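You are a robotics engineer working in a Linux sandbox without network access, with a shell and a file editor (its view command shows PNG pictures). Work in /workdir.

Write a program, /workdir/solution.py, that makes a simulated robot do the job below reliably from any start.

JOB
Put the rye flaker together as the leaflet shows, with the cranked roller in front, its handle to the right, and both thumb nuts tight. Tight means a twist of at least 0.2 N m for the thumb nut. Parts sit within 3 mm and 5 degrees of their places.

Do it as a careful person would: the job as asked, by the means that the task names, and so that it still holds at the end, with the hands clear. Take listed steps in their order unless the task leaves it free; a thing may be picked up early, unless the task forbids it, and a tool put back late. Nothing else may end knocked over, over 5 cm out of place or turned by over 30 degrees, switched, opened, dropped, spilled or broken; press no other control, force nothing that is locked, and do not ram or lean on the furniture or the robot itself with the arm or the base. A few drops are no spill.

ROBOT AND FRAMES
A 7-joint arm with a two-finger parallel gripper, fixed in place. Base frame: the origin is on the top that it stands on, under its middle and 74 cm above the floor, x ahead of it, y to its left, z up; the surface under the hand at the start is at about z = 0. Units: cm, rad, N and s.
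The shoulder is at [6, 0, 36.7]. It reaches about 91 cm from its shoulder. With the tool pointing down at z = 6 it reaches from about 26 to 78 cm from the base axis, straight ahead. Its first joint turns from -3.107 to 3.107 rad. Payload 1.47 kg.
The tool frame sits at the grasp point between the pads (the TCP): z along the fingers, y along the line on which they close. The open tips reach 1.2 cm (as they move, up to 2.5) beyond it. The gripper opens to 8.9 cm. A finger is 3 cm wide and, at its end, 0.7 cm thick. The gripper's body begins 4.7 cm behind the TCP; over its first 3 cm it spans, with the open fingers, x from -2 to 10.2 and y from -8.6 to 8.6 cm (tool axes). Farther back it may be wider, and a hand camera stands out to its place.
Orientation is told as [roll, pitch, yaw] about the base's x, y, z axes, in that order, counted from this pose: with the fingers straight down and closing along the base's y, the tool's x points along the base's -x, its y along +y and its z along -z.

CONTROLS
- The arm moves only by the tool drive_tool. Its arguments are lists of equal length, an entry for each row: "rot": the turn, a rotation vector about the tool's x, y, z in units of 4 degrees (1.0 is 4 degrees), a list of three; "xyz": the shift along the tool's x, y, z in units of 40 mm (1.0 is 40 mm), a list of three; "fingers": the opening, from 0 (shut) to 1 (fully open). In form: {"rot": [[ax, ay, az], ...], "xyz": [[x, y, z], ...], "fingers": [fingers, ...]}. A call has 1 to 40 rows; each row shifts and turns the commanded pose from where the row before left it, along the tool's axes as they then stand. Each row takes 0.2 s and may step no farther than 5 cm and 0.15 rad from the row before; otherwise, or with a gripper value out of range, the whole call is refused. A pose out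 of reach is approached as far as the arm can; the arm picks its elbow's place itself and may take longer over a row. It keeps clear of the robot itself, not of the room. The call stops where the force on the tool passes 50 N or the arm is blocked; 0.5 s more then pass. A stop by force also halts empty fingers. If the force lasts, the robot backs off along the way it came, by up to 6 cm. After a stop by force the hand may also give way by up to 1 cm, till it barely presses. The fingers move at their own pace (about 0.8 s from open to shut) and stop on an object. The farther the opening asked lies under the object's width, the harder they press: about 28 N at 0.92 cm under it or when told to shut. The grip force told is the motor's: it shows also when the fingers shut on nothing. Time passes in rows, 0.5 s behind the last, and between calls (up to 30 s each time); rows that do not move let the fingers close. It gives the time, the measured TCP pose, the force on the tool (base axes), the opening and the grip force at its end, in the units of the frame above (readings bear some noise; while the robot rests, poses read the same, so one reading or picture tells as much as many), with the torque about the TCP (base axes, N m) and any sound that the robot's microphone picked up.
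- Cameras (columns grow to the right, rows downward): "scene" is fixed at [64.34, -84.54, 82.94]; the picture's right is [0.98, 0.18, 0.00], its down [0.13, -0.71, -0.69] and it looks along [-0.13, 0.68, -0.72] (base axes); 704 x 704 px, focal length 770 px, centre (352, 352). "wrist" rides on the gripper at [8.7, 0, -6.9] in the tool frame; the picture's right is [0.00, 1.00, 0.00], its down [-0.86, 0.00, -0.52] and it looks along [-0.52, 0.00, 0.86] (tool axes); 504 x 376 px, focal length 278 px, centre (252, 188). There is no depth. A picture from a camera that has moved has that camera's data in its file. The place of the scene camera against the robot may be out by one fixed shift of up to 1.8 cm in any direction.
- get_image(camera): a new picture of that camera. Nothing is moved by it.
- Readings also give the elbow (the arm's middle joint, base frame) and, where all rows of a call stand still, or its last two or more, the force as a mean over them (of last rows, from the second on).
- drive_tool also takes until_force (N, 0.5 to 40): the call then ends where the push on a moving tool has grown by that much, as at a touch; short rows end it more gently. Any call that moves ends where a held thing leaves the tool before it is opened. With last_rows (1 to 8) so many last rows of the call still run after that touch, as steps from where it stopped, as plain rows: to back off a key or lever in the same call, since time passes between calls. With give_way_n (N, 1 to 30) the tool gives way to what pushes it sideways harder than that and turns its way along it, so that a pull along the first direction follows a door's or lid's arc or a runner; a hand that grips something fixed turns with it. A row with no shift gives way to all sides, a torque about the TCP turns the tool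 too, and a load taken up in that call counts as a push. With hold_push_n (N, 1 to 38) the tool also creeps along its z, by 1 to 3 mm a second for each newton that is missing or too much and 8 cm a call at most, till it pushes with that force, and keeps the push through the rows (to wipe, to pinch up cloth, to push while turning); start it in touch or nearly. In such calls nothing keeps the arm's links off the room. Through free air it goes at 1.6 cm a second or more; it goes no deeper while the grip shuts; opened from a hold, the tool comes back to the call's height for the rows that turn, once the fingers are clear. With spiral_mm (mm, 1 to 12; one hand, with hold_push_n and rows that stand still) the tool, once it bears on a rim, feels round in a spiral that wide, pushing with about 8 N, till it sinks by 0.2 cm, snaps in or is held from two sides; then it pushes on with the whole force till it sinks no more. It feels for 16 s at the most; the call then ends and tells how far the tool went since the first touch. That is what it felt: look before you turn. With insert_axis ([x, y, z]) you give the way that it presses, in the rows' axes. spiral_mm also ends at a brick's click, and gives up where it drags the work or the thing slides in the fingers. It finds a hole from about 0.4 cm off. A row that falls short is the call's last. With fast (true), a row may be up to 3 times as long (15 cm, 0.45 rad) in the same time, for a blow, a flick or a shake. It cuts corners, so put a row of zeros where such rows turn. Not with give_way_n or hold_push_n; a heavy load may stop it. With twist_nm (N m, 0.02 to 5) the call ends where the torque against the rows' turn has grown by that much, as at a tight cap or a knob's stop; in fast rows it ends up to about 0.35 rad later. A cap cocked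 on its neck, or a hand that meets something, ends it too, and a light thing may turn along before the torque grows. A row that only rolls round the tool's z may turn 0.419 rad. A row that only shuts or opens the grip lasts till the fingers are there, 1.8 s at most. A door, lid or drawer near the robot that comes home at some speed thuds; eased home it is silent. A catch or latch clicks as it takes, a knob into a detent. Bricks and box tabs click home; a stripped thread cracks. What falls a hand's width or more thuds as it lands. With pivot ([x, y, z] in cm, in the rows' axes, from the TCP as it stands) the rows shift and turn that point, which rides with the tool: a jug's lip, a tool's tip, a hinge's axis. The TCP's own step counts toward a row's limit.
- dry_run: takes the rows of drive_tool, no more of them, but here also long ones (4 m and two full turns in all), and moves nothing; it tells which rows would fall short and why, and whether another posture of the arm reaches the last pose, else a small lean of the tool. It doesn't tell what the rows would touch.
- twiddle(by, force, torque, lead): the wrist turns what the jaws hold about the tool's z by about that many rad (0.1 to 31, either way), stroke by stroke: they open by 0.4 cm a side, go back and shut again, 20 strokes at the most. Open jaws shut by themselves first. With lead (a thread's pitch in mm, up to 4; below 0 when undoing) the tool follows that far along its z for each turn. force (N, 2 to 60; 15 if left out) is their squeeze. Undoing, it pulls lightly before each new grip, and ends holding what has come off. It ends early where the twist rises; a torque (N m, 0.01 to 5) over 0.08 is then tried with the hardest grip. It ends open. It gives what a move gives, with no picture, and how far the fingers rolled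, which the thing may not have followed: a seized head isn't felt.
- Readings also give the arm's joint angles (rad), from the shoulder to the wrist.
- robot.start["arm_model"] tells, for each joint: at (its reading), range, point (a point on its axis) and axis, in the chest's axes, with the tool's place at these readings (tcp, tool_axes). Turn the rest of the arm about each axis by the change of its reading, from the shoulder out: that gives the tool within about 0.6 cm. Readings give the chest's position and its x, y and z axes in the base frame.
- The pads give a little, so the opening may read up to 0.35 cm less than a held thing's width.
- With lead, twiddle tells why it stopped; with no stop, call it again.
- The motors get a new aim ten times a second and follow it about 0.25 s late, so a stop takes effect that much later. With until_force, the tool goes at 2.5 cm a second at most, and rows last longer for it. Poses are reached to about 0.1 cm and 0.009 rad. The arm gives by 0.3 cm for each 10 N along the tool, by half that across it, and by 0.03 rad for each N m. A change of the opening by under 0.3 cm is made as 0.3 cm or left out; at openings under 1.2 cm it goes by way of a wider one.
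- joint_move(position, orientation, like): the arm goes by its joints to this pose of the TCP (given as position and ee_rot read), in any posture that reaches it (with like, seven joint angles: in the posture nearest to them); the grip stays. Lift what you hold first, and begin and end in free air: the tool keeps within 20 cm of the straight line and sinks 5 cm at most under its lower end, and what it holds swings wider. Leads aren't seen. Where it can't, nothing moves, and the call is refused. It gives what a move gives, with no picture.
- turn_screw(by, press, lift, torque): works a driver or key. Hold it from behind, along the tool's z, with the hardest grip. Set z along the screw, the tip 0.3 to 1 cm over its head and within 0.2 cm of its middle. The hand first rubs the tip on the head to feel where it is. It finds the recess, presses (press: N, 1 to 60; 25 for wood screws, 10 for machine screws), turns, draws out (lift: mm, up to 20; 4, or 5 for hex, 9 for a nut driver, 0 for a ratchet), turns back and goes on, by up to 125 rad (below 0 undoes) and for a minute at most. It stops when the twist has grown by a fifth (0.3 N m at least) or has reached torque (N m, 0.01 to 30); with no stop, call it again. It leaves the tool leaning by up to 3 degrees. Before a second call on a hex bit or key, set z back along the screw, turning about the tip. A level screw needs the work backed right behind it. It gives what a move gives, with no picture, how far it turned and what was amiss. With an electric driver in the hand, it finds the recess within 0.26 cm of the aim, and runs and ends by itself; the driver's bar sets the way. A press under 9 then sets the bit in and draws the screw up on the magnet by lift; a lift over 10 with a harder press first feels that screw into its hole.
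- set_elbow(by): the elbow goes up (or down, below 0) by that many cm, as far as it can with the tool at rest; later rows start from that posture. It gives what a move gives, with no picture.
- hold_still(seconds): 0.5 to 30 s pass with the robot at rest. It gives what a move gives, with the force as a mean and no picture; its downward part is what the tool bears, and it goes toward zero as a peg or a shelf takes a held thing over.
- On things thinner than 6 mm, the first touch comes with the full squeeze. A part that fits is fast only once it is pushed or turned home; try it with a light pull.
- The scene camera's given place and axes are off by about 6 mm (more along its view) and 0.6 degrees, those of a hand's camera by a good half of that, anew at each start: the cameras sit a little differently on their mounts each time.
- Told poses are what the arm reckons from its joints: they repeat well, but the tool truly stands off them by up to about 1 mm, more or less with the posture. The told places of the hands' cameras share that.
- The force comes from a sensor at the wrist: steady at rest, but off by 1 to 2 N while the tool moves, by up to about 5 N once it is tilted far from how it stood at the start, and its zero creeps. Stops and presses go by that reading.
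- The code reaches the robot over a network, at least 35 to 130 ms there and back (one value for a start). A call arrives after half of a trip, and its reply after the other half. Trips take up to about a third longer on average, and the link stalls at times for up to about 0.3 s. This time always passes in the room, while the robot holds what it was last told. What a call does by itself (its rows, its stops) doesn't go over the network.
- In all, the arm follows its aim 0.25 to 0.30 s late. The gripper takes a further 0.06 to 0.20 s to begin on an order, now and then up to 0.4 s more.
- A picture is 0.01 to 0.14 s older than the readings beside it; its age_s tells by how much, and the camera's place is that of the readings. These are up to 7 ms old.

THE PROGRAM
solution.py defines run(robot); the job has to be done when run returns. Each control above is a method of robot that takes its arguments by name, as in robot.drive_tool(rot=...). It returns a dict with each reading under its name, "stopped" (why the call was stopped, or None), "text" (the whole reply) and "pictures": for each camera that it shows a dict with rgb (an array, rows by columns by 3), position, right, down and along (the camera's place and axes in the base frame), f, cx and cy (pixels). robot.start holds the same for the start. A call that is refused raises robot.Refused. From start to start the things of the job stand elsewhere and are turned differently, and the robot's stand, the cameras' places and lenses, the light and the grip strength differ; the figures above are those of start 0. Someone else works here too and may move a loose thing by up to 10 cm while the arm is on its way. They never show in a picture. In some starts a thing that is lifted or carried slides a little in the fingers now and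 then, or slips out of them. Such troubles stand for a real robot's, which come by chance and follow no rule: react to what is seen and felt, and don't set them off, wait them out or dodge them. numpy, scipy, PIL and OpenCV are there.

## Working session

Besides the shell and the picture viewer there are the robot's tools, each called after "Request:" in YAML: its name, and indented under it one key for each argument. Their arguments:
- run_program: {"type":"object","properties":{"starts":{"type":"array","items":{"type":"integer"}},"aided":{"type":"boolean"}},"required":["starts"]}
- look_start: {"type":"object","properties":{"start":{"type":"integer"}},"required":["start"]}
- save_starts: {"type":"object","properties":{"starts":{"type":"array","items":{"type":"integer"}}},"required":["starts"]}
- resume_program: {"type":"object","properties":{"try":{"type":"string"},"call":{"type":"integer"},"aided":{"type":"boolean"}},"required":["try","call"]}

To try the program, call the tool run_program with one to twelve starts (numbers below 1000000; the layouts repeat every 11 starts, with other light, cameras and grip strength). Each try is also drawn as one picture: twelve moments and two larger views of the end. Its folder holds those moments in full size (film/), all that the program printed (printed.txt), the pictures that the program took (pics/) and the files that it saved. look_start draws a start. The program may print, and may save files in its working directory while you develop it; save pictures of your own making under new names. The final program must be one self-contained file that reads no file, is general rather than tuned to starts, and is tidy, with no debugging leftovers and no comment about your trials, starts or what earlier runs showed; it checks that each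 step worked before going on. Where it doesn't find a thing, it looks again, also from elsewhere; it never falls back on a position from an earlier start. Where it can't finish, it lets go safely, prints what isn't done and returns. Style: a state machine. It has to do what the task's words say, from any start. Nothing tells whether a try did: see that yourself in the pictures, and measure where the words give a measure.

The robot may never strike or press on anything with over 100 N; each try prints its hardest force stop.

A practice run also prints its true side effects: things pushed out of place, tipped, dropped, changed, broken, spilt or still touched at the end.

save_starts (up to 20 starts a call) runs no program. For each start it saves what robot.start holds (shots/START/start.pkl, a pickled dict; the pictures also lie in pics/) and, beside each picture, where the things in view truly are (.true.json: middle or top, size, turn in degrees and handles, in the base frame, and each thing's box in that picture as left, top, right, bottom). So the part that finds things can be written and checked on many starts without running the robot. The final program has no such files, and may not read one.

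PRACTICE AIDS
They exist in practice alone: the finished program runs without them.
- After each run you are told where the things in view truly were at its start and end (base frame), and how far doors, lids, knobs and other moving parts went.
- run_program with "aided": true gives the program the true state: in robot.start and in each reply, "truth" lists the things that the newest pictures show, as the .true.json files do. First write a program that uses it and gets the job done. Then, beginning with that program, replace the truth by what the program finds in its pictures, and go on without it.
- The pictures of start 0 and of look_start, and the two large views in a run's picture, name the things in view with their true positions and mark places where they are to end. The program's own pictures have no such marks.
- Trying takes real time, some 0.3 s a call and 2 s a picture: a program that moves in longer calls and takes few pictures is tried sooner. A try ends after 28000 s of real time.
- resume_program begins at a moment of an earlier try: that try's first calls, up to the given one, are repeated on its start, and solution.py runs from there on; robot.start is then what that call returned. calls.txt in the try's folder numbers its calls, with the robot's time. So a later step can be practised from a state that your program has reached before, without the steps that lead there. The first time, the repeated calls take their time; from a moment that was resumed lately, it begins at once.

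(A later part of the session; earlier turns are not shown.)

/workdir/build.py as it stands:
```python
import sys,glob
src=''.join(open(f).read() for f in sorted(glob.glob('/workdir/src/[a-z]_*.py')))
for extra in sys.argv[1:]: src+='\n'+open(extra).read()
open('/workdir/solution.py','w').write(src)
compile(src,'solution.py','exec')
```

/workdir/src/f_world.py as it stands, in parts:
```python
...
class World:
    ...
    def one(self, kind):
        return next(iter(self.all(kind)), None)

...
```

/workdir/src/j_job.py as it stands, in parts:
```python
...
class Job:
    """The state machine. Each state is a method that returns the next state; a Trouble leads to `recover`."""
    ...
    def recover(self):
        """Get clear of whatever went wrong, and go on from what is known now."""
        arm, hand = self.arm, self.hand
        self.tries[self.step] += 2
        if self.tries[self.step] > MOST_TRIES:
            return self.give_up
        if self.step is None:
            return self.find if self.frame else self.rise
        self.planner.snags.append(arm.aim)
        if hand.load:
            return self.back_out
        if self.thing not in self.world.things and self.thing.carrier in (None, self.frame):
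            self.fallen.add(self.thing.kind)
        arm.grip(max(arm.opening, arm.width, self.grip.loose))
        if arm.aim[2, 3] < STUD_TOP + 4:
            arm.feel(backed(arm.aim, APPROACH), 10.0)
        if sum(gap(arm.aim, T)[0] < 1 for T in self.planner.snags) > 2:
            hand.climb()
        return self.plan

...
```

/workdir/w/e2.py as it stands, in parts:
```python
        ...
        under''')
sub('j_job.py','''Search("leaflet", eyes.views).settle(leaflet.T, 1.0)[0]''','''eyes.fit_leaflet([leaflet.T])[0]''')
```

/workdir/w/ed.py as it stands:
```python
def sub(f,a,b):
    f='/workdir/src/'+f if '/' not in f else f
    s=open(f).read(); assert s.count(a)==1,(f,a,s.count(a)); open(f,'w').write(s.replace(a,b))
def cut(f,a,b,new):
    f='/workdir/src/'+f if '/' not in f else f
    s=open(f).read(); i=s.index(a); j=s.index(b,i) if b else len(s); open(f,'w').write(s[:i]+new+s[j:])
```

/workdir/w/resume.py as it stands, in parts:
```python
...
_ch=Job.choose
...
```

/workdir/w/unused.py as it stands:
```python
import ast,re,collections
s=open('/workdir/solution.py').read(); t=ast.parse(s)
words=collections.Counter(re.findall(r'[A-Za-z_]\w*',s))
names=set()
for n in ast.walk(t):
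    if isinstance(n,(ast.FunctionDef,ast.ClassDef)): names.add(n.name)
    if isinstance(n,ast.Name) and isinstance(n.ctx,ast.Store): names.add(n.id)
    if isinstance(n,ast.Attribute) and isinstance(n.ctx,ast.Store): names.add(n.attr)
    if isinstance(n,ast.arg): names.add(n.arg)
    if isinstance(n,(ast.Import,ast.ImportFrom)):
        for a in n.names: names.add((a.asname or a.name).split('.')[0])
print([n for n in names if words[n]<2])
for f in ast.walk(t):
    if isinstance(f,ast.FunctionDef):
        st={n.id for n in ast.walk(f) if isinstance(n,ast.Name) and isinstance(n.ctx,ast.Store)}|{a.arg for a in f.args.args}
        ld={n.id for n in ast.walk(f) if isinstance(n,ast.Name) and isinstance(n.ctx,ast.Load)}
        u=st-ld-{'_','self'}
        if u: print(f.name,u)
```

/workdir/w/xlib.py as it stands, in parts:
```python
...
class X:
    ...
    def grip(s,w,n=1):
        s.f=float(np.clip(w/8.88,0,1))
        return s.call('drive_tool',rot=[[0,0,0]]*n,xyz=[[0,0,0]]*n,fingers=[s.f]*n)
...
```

Request:
run_program:
  starts: [3,4,10]

```text
start 3: the program ran to its end; ended at 236 s after 128 calls; force stops 0; side effects: none; picture: runs/062_start3/film.png
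truly, at the start (base frame, cm): flaker frame middle [37.1, 32.2, 6.9], turned -106.0 degrees; enamel catcher middle [47.4, 64.5, 1.7], turned -14.0 degrees; bronze bearing middle [43.2, 17.4, 1.5], turned 72.0 degrees; black keeper middle [37.5, 71.9, 1.3], turned -21.0 degrees; green panel middle [24.4, 47.8, 3.3], turned -95.0 degrees; bronze bearing middle [18.6, 34.4, 1.5], turned 12.0 degrees; black keeper middle [18.8, 63.3, 1.3], turned 142.0 degrees; green panel middle [29.9, 47.2, 3.3], turned -95.0 degrees; cranked roller middle [37.9, 1.9, 5.4], turned -96.0 degrees; plain roller middle [45.8, 4.0, 7.8], turned -96.0 degrees; top plate middle [23.5, 4.8, 1.1], turned -16.0 degrees; copper hopper middle [25.0, -10.9, 3.6], turned -97.0 degrees; thumb nut middle [9.3, 31.0, 0.8], turned 142.0 degrees; thumb nut middle [28.2, 19.5, 0.8], turned 123.0 degrees; panel holder middle [27.2, 47.5, 1.1], turned -95.0 degrees; leaflet middle [60.9, 30.0, 13.3], turned -90.0 degrees
truly, at the end (base frame, cm): flaker frame middle [37.1, 32.2, 6.9], turned -106.0 degrees; enamel catcher middle [47.4, 64.5, 1.7], turned -14.0 degrees; bronze bearing middle [43.2, 17.4, 1.5], turned 72.0 degrees; black keeper middle [37.5, 71.9, 1.3], turned -21.0 degrees; green panel middle [24.5, 47.9, 3.3], turned -95.0 degrees; bronze bearing middle [18.6, 34.4, 1.5], turned 12.0 degrees; black keeper middle [18.8, 63.3, 1.3], turned 142.0 degrees; green panel middle [30.0, 47.4, 3.3], turned -95.0 degrees; cranked roller middle [38.0, 1.8, 5.4], turned -96.0 degrees; plain roller middle [45.9, 4.0, 7.8], turned -96.0 degrees; top plate middle [23.5, 4.8, 1.1], turned -16.0 degrees; copper hopper middle [25.0, -10.9, 3.6], turned -97.0 degrees; thumb nut middle [9.3, 31.0,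 0.8], turned 142.0 degrees; thumb nut middle [28.2, 19.5, 0.8], turned 123.0 degrees; panel holder middle [27.2, 47.6, 1.1], turned -95.0 degrees; leaflet middle [60.9, 30.0, 13.3], turned -90.0 degrees
rest at [42.21  4.44 -0.09] to (array([43.61, -4.45, -0.09]), np.float64(28.64788975654116))
holder at [27.25 47.65 -0.03] to (array([30.51, 52.68, -0.03]), np.float64(28.64788975654116))
the flaker is together

start 4: the program ran to its end; ended at 231 s after 136 calls; force stops 0; side effects: none; picture: runs/062_start4/film.png
truly, at the start (base frame, cm): flaker frame middle [55.2, 2.5, 6.9], turned 49.0 degrees; enamel catcher middle [80.1, 26.3, 1.7], turned -92.0 degrees; bronze bearing middle [47.7, 30.2, 1.5], turned -154.0 degrees; black keeper middle [41.8, 25.4, 1.3], turned -161.0 degrees; green panel middle [68.9, 12.7, 3.3], turned -153.0 degrees; bronze bearing middle [58.4, 24.3, 1.5], turned 76.0 degrees; black keeper middle [73.6, 39.8, 1.3], turned -129.0 degrees; green panel middle [71.4, 7.8, 3.3], turned -153.0 degrees; cranked roller middle [39.2, -15.2, 5.4], turned -135.0 degrees; plain roller middle [46.7, -18.5, 7.8], turned -135.0 degrees; top plate middle [25.4, 10.9, 1.1], turned 124.0 degrees; copper hopper middle [20.7, -17.5, 3.6], turned -134.0 degrees; thumb nut middle [43.4, 12.1, 0.8], turned -109.0 degrees; thumb nut middle [40.4, 8.1, 0.8], turned 162.0 degrees; panel holder middle [70.1, 10.2, 1.1], turned -153.0 degrees
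truly, at the end (base frame, cm): flaker frame middle [55.2, 2.5, 6.9], turned 49.0 degrees; enamel catcher middle [80.1, 26.3, 1.7], turned -92.0 degrees; bronze bearing middle [47.7, 30.2, 1.5], turned -154.0 degrees; black keeper middle [41.8, 25.4, 1.3], turned -161.0 degrees; green panel middle [69.0, 12.7, 3.3], turned -153.0 degrees; bronze bearing middle [58.4, 24.3, 1.5], turned 76.0 degrees; black keeper middle [73.6, 39.8, 1.3], turned -129.0 degrees; green panel middle [71.5, 7.8, 3.3], turned -153.0 degrees; cranked roller middle [39.2, -15.2, 5.4], turned -135.0 degrees; plain roller middle [46.7, -18.5, 7.8], turned -135.0 degrees; top plate middle [25.4, 10.9, 1.1], turned 124.0 degrees; copper hopper middle [20.7, -17.5, 3.6], turned -134.0 degrees; thumb nut middle [43.4, 12.1, 0.8], turned -109.0 degrees; thumb nut middle [40.4, 8.1, 0.8], turned 162.0 degrees; leaflet middle [71.1, -14.3, 13.3], turned -133.0 degrees; panel holder middle [70.2, 10.2, 1.1], turned -153.0 degrees
rest at [ 44.11 -15.76  -0.01] to (array([ 41.96, -10.16,  -0.01]), np.float64(28.64788975654117))
holder at [70.13 10.31 -0.06] to (array([68.58, 16.11, -0.06]), np.float64(28.64788975654116))
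the flaker is together

start 10: the program ran to its end; ended at 280 s after 152 calls; force stops 0; side effects: none; picture: runs/062_start10/film.png
truly, at the start (base frame, cm): flaker frame middle [44.6, 5.8, 6.9], turned -118.0 degrees; enamel catcher middle [77.0, 31.1, 1.7], turned 106.0 degrees; bronze bearing middle [65.3, 32.1, 1.5], turned 138.0 degrees; black keeper middle [53.6, 28.5, 1.3], turned -59.0 degrees; green panel middle [55.0, 18.9, 3.3], turned -133.0 degrees; bronze bearing middle [45.6, 30.4, 1.5], turned 84.0 degrees; black keeper middle [37.9, 41.9, 1.3], turned -6.0 degrees; green panel middle [59.1, 15.1, 3.3], turned -133.0 degrees; cranked roller middle [20.0, -6.4, 5.4], turned -158.0 degrees; plain roller middle [25.6, -12.4, 7.8], turned -158.0 degrees; top plate middle [32.2, 24.2, 1.1], turned 171.0 degrees; copper hopper middle [12.6, -28.3, 3.6], turned 121.0 degrees; thumb nut middle [26.9, 10.3, 0.8], turned -169.0 degrees; thumb nut middle [34.1, -2.8, 0.8], turned -95.0 degrees
truly, at the end (base frame, cm): flaker frame middle [44.6, 5.8, 6.9], turned -118.0 degrees; enamel catcher middle [77.0, 31.1, 1.7], turned 106.0 degrees; bronze bearing middle [65.3, 32.1, 1.5], turned 138.0 degrees; black keeper middle [53.6, 28.5, 1.3], turned -59.0 degrees; green panel middle [55.0, 19.0, 3.3], turned -133.0 degrees; bronze bearing middle [45.6, 30.4, 1.5], turned 84.0 degrees; black keeper middle [37.9, 41.9, 1.3], turned -6.0 degrees; green panel middle [59.1, 15.2, 3.3], turned -133.0 degrees; cranked roller middle [20.0, -6.3, 5.4], turned -158.0 degrees; plain roller middle [25.7, -12.3, 7.8], turned -158.0 degrees; top plate middle [32.2, 24.2, 1.1], turned 171.0 degrees; copper hopper middle [12.6, -28.3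, 3.6], turned 121.0 degrees; thumb nut middle [26.9, 10.3, 0.8], turned -169.0 degrees; thumb nut middle [34.1, -2.8, 0.8], turned -95.0 degrees; leaflet middle [60.7, -11.2, 13.3], turned -135.0 degrees; roller rest middle [24.2, -8.7, 4.0], turned -158.0 degrees
rest at [24.17 -8.68 -0.01] to (array([ 26.05, -20.53,  -0.01]), np.float64(28.64788975654116))
holder at [57.01 17.05 -0.07] to (array([60.01, 17.21, -0.07]), np.float64(0.0))
not done: putting the holder back in its place
the flaker is together
```

```bash
cd /workdir && grep -v "    fit " runs/062_start10/log.txt | awk '/>>> rest at/{p=1} p' | grep -v "joint 0\|picture\|drive 1 " | cut -c1-150 | head -60
```

```text
>>> rest at [24.17 -8.68 -0.01] to (array([ 26.05, -20.53,  -0.01]), np.float64(28.64788975654116))
    measure rest True [-0.04 -0.11 -0.01] 0.1 
55 drive 14 {'until_force': 5.0} t 112.0 [28.34 -7.15  7.25] F [ 0.3  0.  -0.3] w 3.15 0.1 q   
57 drive 20 {'until_force': 12.0} t 117.7 [ 28.89 -17.12   7.34] F [ 0.1  0.4 -3.9] w 1.2 27.7 q   
59 drive 6  t 122.8 [ 28.93 -17.17  14.5 ] F [ 0.3  0.2 -0.3] w 2.16 0.0 q   
>>> holder at [57.01 17.05 -0.07] to (array([60.01, 17.21, -0.07]), np.float64(0.0))
62 drive 6  t 127.6 [ 28.86 -17.18  26.52] F [ 0.2 -0.1 -0.4] w 4.16 0.0 q   
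67 drive 2  t 137.7 [62.01 18.38 10.33] F [0.  0.2 0. ] w 4.16 0.1 q   
    measure holder True [-0.02  0.04  0.  ] 0.0 
69 drive 14 {'until_force': 5.0} t 141.3 [61.37 17.65  3.4 ] F [ 0.1 -0.1 -0.1] w 4.16 0.1 q   
71 drive 7 {'until_force': 12.0} t 144.6 [64.33 17.72  3.48] F [ 0.  -0.3 -1.4] w 2.12 28.0 q   
73 drive 6  t 147.5 [64.32 17.8  10.52] F [-0.1  0.  -0.4] w 3.04 0.1 q   
== put_back None catcher
    among holder 0.65 [59.96 17.25 -0.02] up 1.00
    among holder 0.67 [59.97 17.24 -0.04] up 1.00
89 drive 2  t 168.8 [61.92 15.36 10.22] F [ 0.5 -0.1  0. ] w 4.07 0.2 q   
    among holder 0.32 [58.76 18.15 -0.  ] up 1.00
    measure holder True [-0.02 -0.04 -0.  ] 0.1 
91 drive 14 {'until_force': 5.0} t 172.6 [61.97 15.34  3.28] F [ 0.2  0.  -0.1] w 4.07 0.1 q   
93 drive 6 {'until_force': 12.0} t 175.6 [59.01 15.26  3.33] F [0.5 0.  0. ] w 2.12 28.0 q   
95 drive 6  t 178.5 [59.08 15.26 10.38] F [ 0.3 -0.3 -0.3] w 3.04 0.1 q   
   cpu 3.1
== put_back None catcher
    among holder 0.66 [56.97 17.23 -0.02] up 1.00
    among holder 0.58 [56.93 17.28 -0.01] up 1.00
>>> not done: putting the holder back in its place
== put_back None catcher
    among rest 0.69 [ 26.08 -20.48   0.03] up 1.00
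    among rest 0.70 [ 26.02 -20.41  -0.01] up 1.00
    measure rest True [-0.06  0.07 -0.04] 0.2 
120 drive 15 {'until_force': 5.0} t 221.7 [ 28.89 -17.1    7.31] F [ 0.6 -0.2  0. ] w 3.19 0.2 q   
122 drive 21 {'until_force': 12.0} t 227.7 [28.21 -7.11  7.35] F [-0.2  0.3 -4.2] w 1.2 27.4 q   
124 drive 6  t 230.6 [28.29 -7.09 14.46] F [ 0.8 -0.1 -0.1] w 2.16 0.1 q   
== put_back None catcher
    among rest 0.68 [24.14 -8.8   0.02] up 1.00
    among rest 0.71 [24.21 -8.73  0.05] up 1.00
== inspect None catcher
    frame True [46.5   4.8  -0.05] -118.41 
    frame True [46.52  4.77 -0.06] -118.35 
    frame True [46.51  4.82 -0.06] -118.36 
>>> the flaker is together
```

```bash
cd /workdir && python3 - <<'EOF'
exec(open('w/ed.py').read())
sub('j_job.py','arm.grip(max(arm.opening, arm.width, self.grip.loose))','arm.grip(max(arm.opening, arm.width, self.grip.loose if self.grip else 0.0))')
EOF
cat > w/shimhome.py <<'EOF'
_r2=Job.rise
def _rise2(self):
    nxt=_r2(self); self.homes['holder']=self.world.one('holder').T; self.hand.lost=np.array([51.2,-24.5,0.]); return nxt
Job.rise=_rise2
def _choose2(self):
    if len(self.world.seated)>_H0[0]:
        self.step=None; return self.put_back if self.homes else None
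    return _ch(self)
Job.choose=_choose2
EOF
python3 build.py w/dbg.py w/resume.py w/shimhome.py
```

```text
(no output)
```

Request:
resume_program:
  try: "056_start138"
  call: 326

```text
start 138: the program ran to its end; ended at 869 s after 176 calls; force stops 0; side effects: none; picture: runs/063_start138/film.png
truly, at the start (base frame, cm): flaker frame middle [38.0, -32.8, 6.9], turned -175.0 degrees; enamel catcher middle [70.1, -37.6, 1.7], turned 58.0 degrees; bronze bearing middle [33.1, -16.2, 1.5], turned -1.0 degrees; black keeper middle [32.0, -7.0, 1.3], turned 139.0 degrees; green panel middle [52.5, -32.6, 3.3], turned 180.0 degrees; bronze bearing middle [72.4, -25.7, 1.5], turned -123.0 degrees; black keeper middle [33.2, -47.5, 1.3], turned 114.0 degrees; green panel middle [52.5, -38.1, 3.3], turned 180.0 degrees; cranked roller middle [10.2, -35.6, 5.4], turned -170.0 degrees; plain roller middle [14.5, -42.7, 7.8], turned -170.0 degrees; top plate middle [14.1, -19.4, 1.1], turned 33.0 degrees; copper hopper middle [-3.8, -35.6, 3.6], turned -178.0 degrees; thumb nut middle [28.1, -19.0, 0.8], turned 79.0 degrees; thumb nut middle [24.8, -31.6, 0.8], turned -77.0 degrees; roller rest middle [13.8, -38.9, 4.0], turned -170.0 degrees; panel holder middle [52.5, -35.3, 1.1], turned 180.0 degrees
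truly, at the end (base frame, cm): flaker frame middle [38.0, -32.8, 6.9], turned -175.0 degrees; enamel catcher middle [38.0, -34.0, 3.1], turned -175.0 degrees; bronze bearing middle [42.6, -34.7, 7.5], turned -175.0 degrees; black keeper middle [33.8, -35.5, 10.3], turned -175.0 degrees; green panel middle [38.6, -40.1, 8.8], turned 5.0 degrees; bronze bearing middle [33.8, -35.5, 7.5], turned 5.0 degrees; black keeper middle [42.6, -34.7, 10.3], turned -174.0 degrees; green panel middle [37.7, -30.1, 8.8], turned 5.0 degrees; cranked roller middle [35.0, -33.4, 6.1], turned -175.0 degrees; plain roller middle [38.4, -37.1, 8.5], turned 5.0 degrees; top plate middle [14.1, -19.4, 1.1], turned 33.0 degrees; copper hopper middle [-3.8, -35.6, 3.6], turned -178.0 degrees; thumb nut middle [28.1, -19.0, 0.8], turned 79.0 degrees; thumb nut middle [24.8, -31.6, 0.8], turned -77.0 degrees; panel holder middle [52.5, -35.3, 1.1], turned -180.0 degrees; leaflet middle [38.7, -61.1, 13.3], turned -180.0 degrees
trouble: the panel stops 0.7 cm short of its place
```

```bash
cd /workdir && L=runs/063_start138/log.txt; grep "^==" $L | awk '{printf "%s ",$2}'; echo; grep "among holder" $L; n=$(grep -n "stops 0.7" $L | cut -d: -f1); m=$(head -$n $L | grep -n "^== reach" | tail -1 | cut -d: -f1); sed -n "$((m-2)),$((n+45))p" $L | grep -v "    fit " | cut -c1-130 | awk 'NR<45 || NR>75'
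```

```text
find plan reach take park plan reach plan reach take park recover back_out park plan reach take carry align insert check put_back put_back 
    among holder 0.72 [ 54.69 -26.09  -0.  ] up 1.00
    among holder 0.72 [ 54.69 -26.09  -0.  ] up 1.00
    among holder 0.89 [ 55.41 -26.03  -0.02] up 1.00
    among holder 0.91 [ 52.57 -35.28  -0.01] up 1.00
== plan panel panel
    grip tilt 45 w 7.9 cost 4.36 park True at [ 50.2 -11.    0.2]
== reach panel panel
45 drive 1  t 689.4 [ 50.29 -14.36   7.26] F [-1.4  0.  -0.9] w 8.76 0.1 q   
46 drive 4  t 691.2 [ 50.3  -14.32  15.35] F [-1.4  0.1 -0.7] w 8.76 0.0 q   
47 joint 0  t 697.6 [49.81 -1.87 17.3 ] F [0.1 0.2 0. ] w 8.76 0.0 q [ 0.5  0.3 -0.2  2.2 -0.9  1.   2.4]  
48 drive 6  t 699.5 [49.81 -1.85  7.22] F [-0.2  0.3 -0.2] w 8.76 0.1 q   
49 picture 10
    measure panel True [-0.02  0.29  0.  ] 0.2 
== take panel panel
50 drive 1  t 700.6 [49.9  -2.69  6.27] F [ 0.3  0.6 -0.2] w 8.76 0.0 q   
51 drive 3 {'until_force': 5.0} t 701.9 [49.87 -3.79  5.22] F [ 0.   0.  -0.1] w 8.76 0.1 q   
52 picture 11
53 drive 9 {'until_force': 5.0} t 704.5 [50.09 -6.65  2.22] F [ 0.2  0.1 -0.2] w 8.76 0.0 q   
54 drive 1  t 705.7 [50.1  -6.52  2.25] F [0.4 0.4 0.2] w 7.92 28.2 q   
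55 drive 2  t 706.8 [50.09 -6.54  2.25] F [0.2 0.5 0.7] w 7.92 28.0 q   
56 picture 12
57 drive 3  t 708.2 [50.05 -6.66  4.54] F [-0.2  0.3 -0.4] w 7.92 28.2 q   
== park panel panel
58 drive 4  t 710.2 [49.98 -6.65 12.56] F [ 0.   0.2 -0.6] w 7.92 28.1 q   
59 joint_move REFUSED it found no way there; nothing moved
60 joint 0  t 713.1 [ 53.51 -16.12  14.93] F [ 0.2 -0.1 -0.8] w 7.92 27.9 q [ 0.2  0.5 -0.2  2.1 -0.9  0.9  0.8]  
61 joint 0  t 715.9 [ 54.51 -26.79  17.71] F [ 0.   0.3 -0.9] w 7.92 27.7 q [-0.   0.5 -0.3  1.9 -0.8  0.9 -1. ]  
62 drive 5  t 717.6 [ 54.5  -26.72   9.7 ] F [ 0.   0.6 -0.5] w 7.92 28.0 q   
63 drive 3  t 718.8 [ 54.5  -26.71   9.72] F [ 0.1  0.4 -0.5] w 7.92 27.9 q   
64 picture 13
    hold  
    measure holder True [-0.03  0.15  0.  ] 0.0 
65 drive 3  t 720.7 [ 54.51 -26.74   8.24] F [ 0.2  0.3 -0.5] w 7.92 27.5 q   
66 drive 11 {'until_force': 4.0} t 723.4 [ 54.52 -26.74   5.3 ] F [0.4 0.3 0.5] w 7.92 27.4 q  stopped in row 10: the force on the
67 drive 3  t 724.7 [ 54.53 -26.74   5.29] F [-0.4  0.5  2.3] w 7.92 27.5 q   
68 drive 2  t 725.7 [ 54.42 -26.91   5.56] F [-0.1  0.4 -0.4] w 7.92 27.9 q   
69 drive 4 {'until_force': 4.0} t 726.9 [ 54.42 -26.89   5.32] F [0.2 0.1 0.1] w 7.92 27.7 q  stopped in row 3: the force on the t
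70 drive 3  t 728.2 [ 54.42 -26.88   5.31] F [-0.7  0.6  2.6] w 7.92 27.5 q   
71 drive 1  t 729.1 [ 54.34 -26.85   5.32] F [0.3 0.3 0.4] w 7.92 28.0 q   
72 drive 3 {'until_force': 4.0} t 730.1 [ 54.38 -26.89   5.32] F [0.4 0.6 0.5] w 7.92 27.6 q  stopped in row 2: the force on the t
73 drive 3  t 731.4 [ 54.38 -26.83   5.31] F [ 0.5 -0.4  2.3] w 7.92 27.4 q   
74 drive 1  t 732.3 [ 54.4  -26.9    5.33] F [0.1 0.8 1. ] w 7.92 28.1 q   
75 drive 3 {'until_force': 4.0} t 733.4 [ 54.45 -26.96   5.33] F [-0.2  0.3  0.6] w 7.92 27.9 q  stopped in row 2: the force on th
76 drive 3  t 734.6 [ 54.39 -26.96   5.32] F [-0.1  0.4  2.5] w 7.92 27.7 q   
77 drive 2  t 735.7 [ 54.56 -26.55   5.51] F [ 0.1  0.1 -0.5] w 7.92 28.1 q   
78 drive 4 {'until_force': 4.0} t 736.9 [ 54.61 -26.57   5.34] F [0.1 0.  0.1] w 7.92 28.1 q  stopped in row 3: the force on the t
79 drive 3  t 738.1 [ 54.63 -26.58   5.33] F [-0.7  0.3  2.6] w 7.92 28.2 q   
80 drive 2  t 739.2 [ 54.28 -26.7    5.56] F [-0.2  0.3 -0.6] w 7.92 28.2 q   
112 drive 3  t 777.1 [ 54.25 -27.15   5.29] F [-0.3  0.4  3. ] w 7.92 27.8 q   
113 drive 2  t 778.1 [ 54.73 -26.26   5.5 ] F [ 0.1  0.3 -0.5] w 7.92 27.6 q   
114 drive 4 {'until_force': 4.0} t 779.3 [ 54.82 -26.34   5.29] F [0.1 0.7 0.1] w 7.92 27.8 q  stopped in row 3: the force on the 
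115 drive 3  t 780.6 [ 54.83 -26.35   5.28] F [0.1 0.3 2.3] w 7.92 27.6 q   
116 drive 2  t 781.7 [ 53.95 -26.7    5.44] F [ 0.1  0.5 -0.8] w 7.92 27.8 q   
117 drive 4 {'until_force': 4.0} t 782.9 [ 54.04 -26.75   5.26] F [0.  0.1 0.2] w 7.92 27.8 q  stopped in row 3: the force on the 
118 drive 3  t 784.2 [ 54.07 -26.75   5.26] F [-0.3  0.2  2.4] w 7.92 27.5 q   
119 drive 2  t 785.2 [ 54.99 -26.69   5.46] F [-0.1  0.4 -0.2] w 7.92 27.6 q   
>>> trouble: the panel stops 0.7 cm short of its place
== recover panel panel
== back_out panel panel
120 drive 5 {'until_force': 20.0} t 786.9 [ 55.01 -26.73   7.69] F [ 0.1  0.5 -0.4] w 7.92 27.8 q   
== park panel panel
121 drive 4  t 788.9 [ 54.97 -26.65  14.65] F [-0.1  0.5 -0.3] w 7.92 27.5 q   
122 joint 0  t 789.9 [ 54.5  -26.59  13.74] F [ 0.2  0.2 -0.5] w 7.92 28.3 q [ 0.   0.6 -0.3  1.9 -0.8  0.9 -0.9]  
123 drive 3  t 791.1 [ 54.51 -26.57   9.73] F [ 0.   0.5 -0.6] w 7.92 28.8 q   
124 drive 3  t 792.4 [ 54.49 -26.56   9.74] F [-0.1  0.6 -0.5] w 7.92 27.4 q   
125 picture 14
    hold SLID 
    measure holder True [ 0.74  0.06 -0.  ] 0.1 
126 drive 3  t 794.2 [ 55.24 -26.64   8.61] F [ 0.   0.3 -0.2] w 7.92 27.9 q   
127 drive 11 {'until_force': 4.0} t 797.1 [ 55.29 -26.58   5.19] F [-0.3  0.7  0.6] w 7.92 27.6 q  stopped in row 11: the force on
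128 drive 1  t 798.4 [ 55.29 -26.58   5.19] F [0.1 0.7 0. ] w 8.8 0.0 q   
129 drive 1  t 799.2 [ 55.3  -26.58   5.19] F [-0.1  0.6  0. ] w 8.8 0.0 q   
130 drive 7  t 801.3 [ 55.25 -26.64  12.24] F [-0.3  0.6 -0.4] w 8.8 0.1 q   
== plan panel panel
    grip tilt 0 w 0.4 cost 0.00 park False at [ 54.71 -28.54   0.5 ]
== reach panel panel
131 drive 1  t 803.1 [ 55.25 -26.65  12.21] F [-0.2  0.7 -0.3] w 2.39 0.1 q   
132 drive 1  t 804.2 [ 55.21 -26.63  14.17] F [ 0.   0.1 -0.1] w 2.35 0.1 q   
133 joint 0  t 806.0 [ 54.69 -28.51  14.04] F [-0.4 -0.1 -0.3] w 2.35 0.0 q [-0.5  0.6 -0.   1.8  0.   0.7 -0.3]  
134 picture 15
    measure holder True [-0.01 -0.07  0.  ] 0.1 
    measure panel True [ 0.09 -0.08  0.  ] 0.2 
== take panel panel
135 drive 1  t 807.3 [ 54.87 -28.67  12.51] F [-1.   0.3 -0.5] w 2.39 0.0 q   
136 drive 3 {'until_force': 5.0} t 808.5 [ 54.86 -28.67  10.95] F [-0.4  0.2 -0.4] w 2.35 0.1 q   
137 picture 16
138 drive 8 {'until_force': 5.0} t 810.9 [ 54.81 -28.71   7.04] F [-0.6  0.   0. ] w 2.35 0.0 q   
139 drive 1  t 812.2 [ 54.79 -28.71   7.07] F [-0.4  0.4 -0.3] w 0.4 25.2 q   
140 drive 2  t 813.2 [ 54.79 -28.71   7.07] F [-0.3  0.6 -0.4] w 0.4 25.6 q   
141 picture 17
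142 drive 3  t 814.6 [ 54.86 -28.68   9.15] F [-0.6  0.2 -0.8] w 0.4 25.9 q   
== carry panel panel
143 drive 4  t 816.2 [ 54.82 -28.63  16.21] F [-0.4  0.1 -0.5] w 0.4 25.8 q   
144 joint 0  t 818.0 [ 38.61 -40.02  26.  ] F [-0.5  0.4 -0.5] w 0.4 25.8 q [-0.8  0.2 -0.1  2.   0.   0.9 -1. ]  
```

```bash
cd /workdir && python3 build.py && python3 w/unused.py && awk 'length>120' solution.py; grep -n "open(\|pickle\|truth\|b64" solution.py; cp solution.py w/clean64.py; diff w/clean56.py solution.py | grep -c "^[<>]"; wc -l solution.py
```

```text
[]
106
2692 solution.py
```

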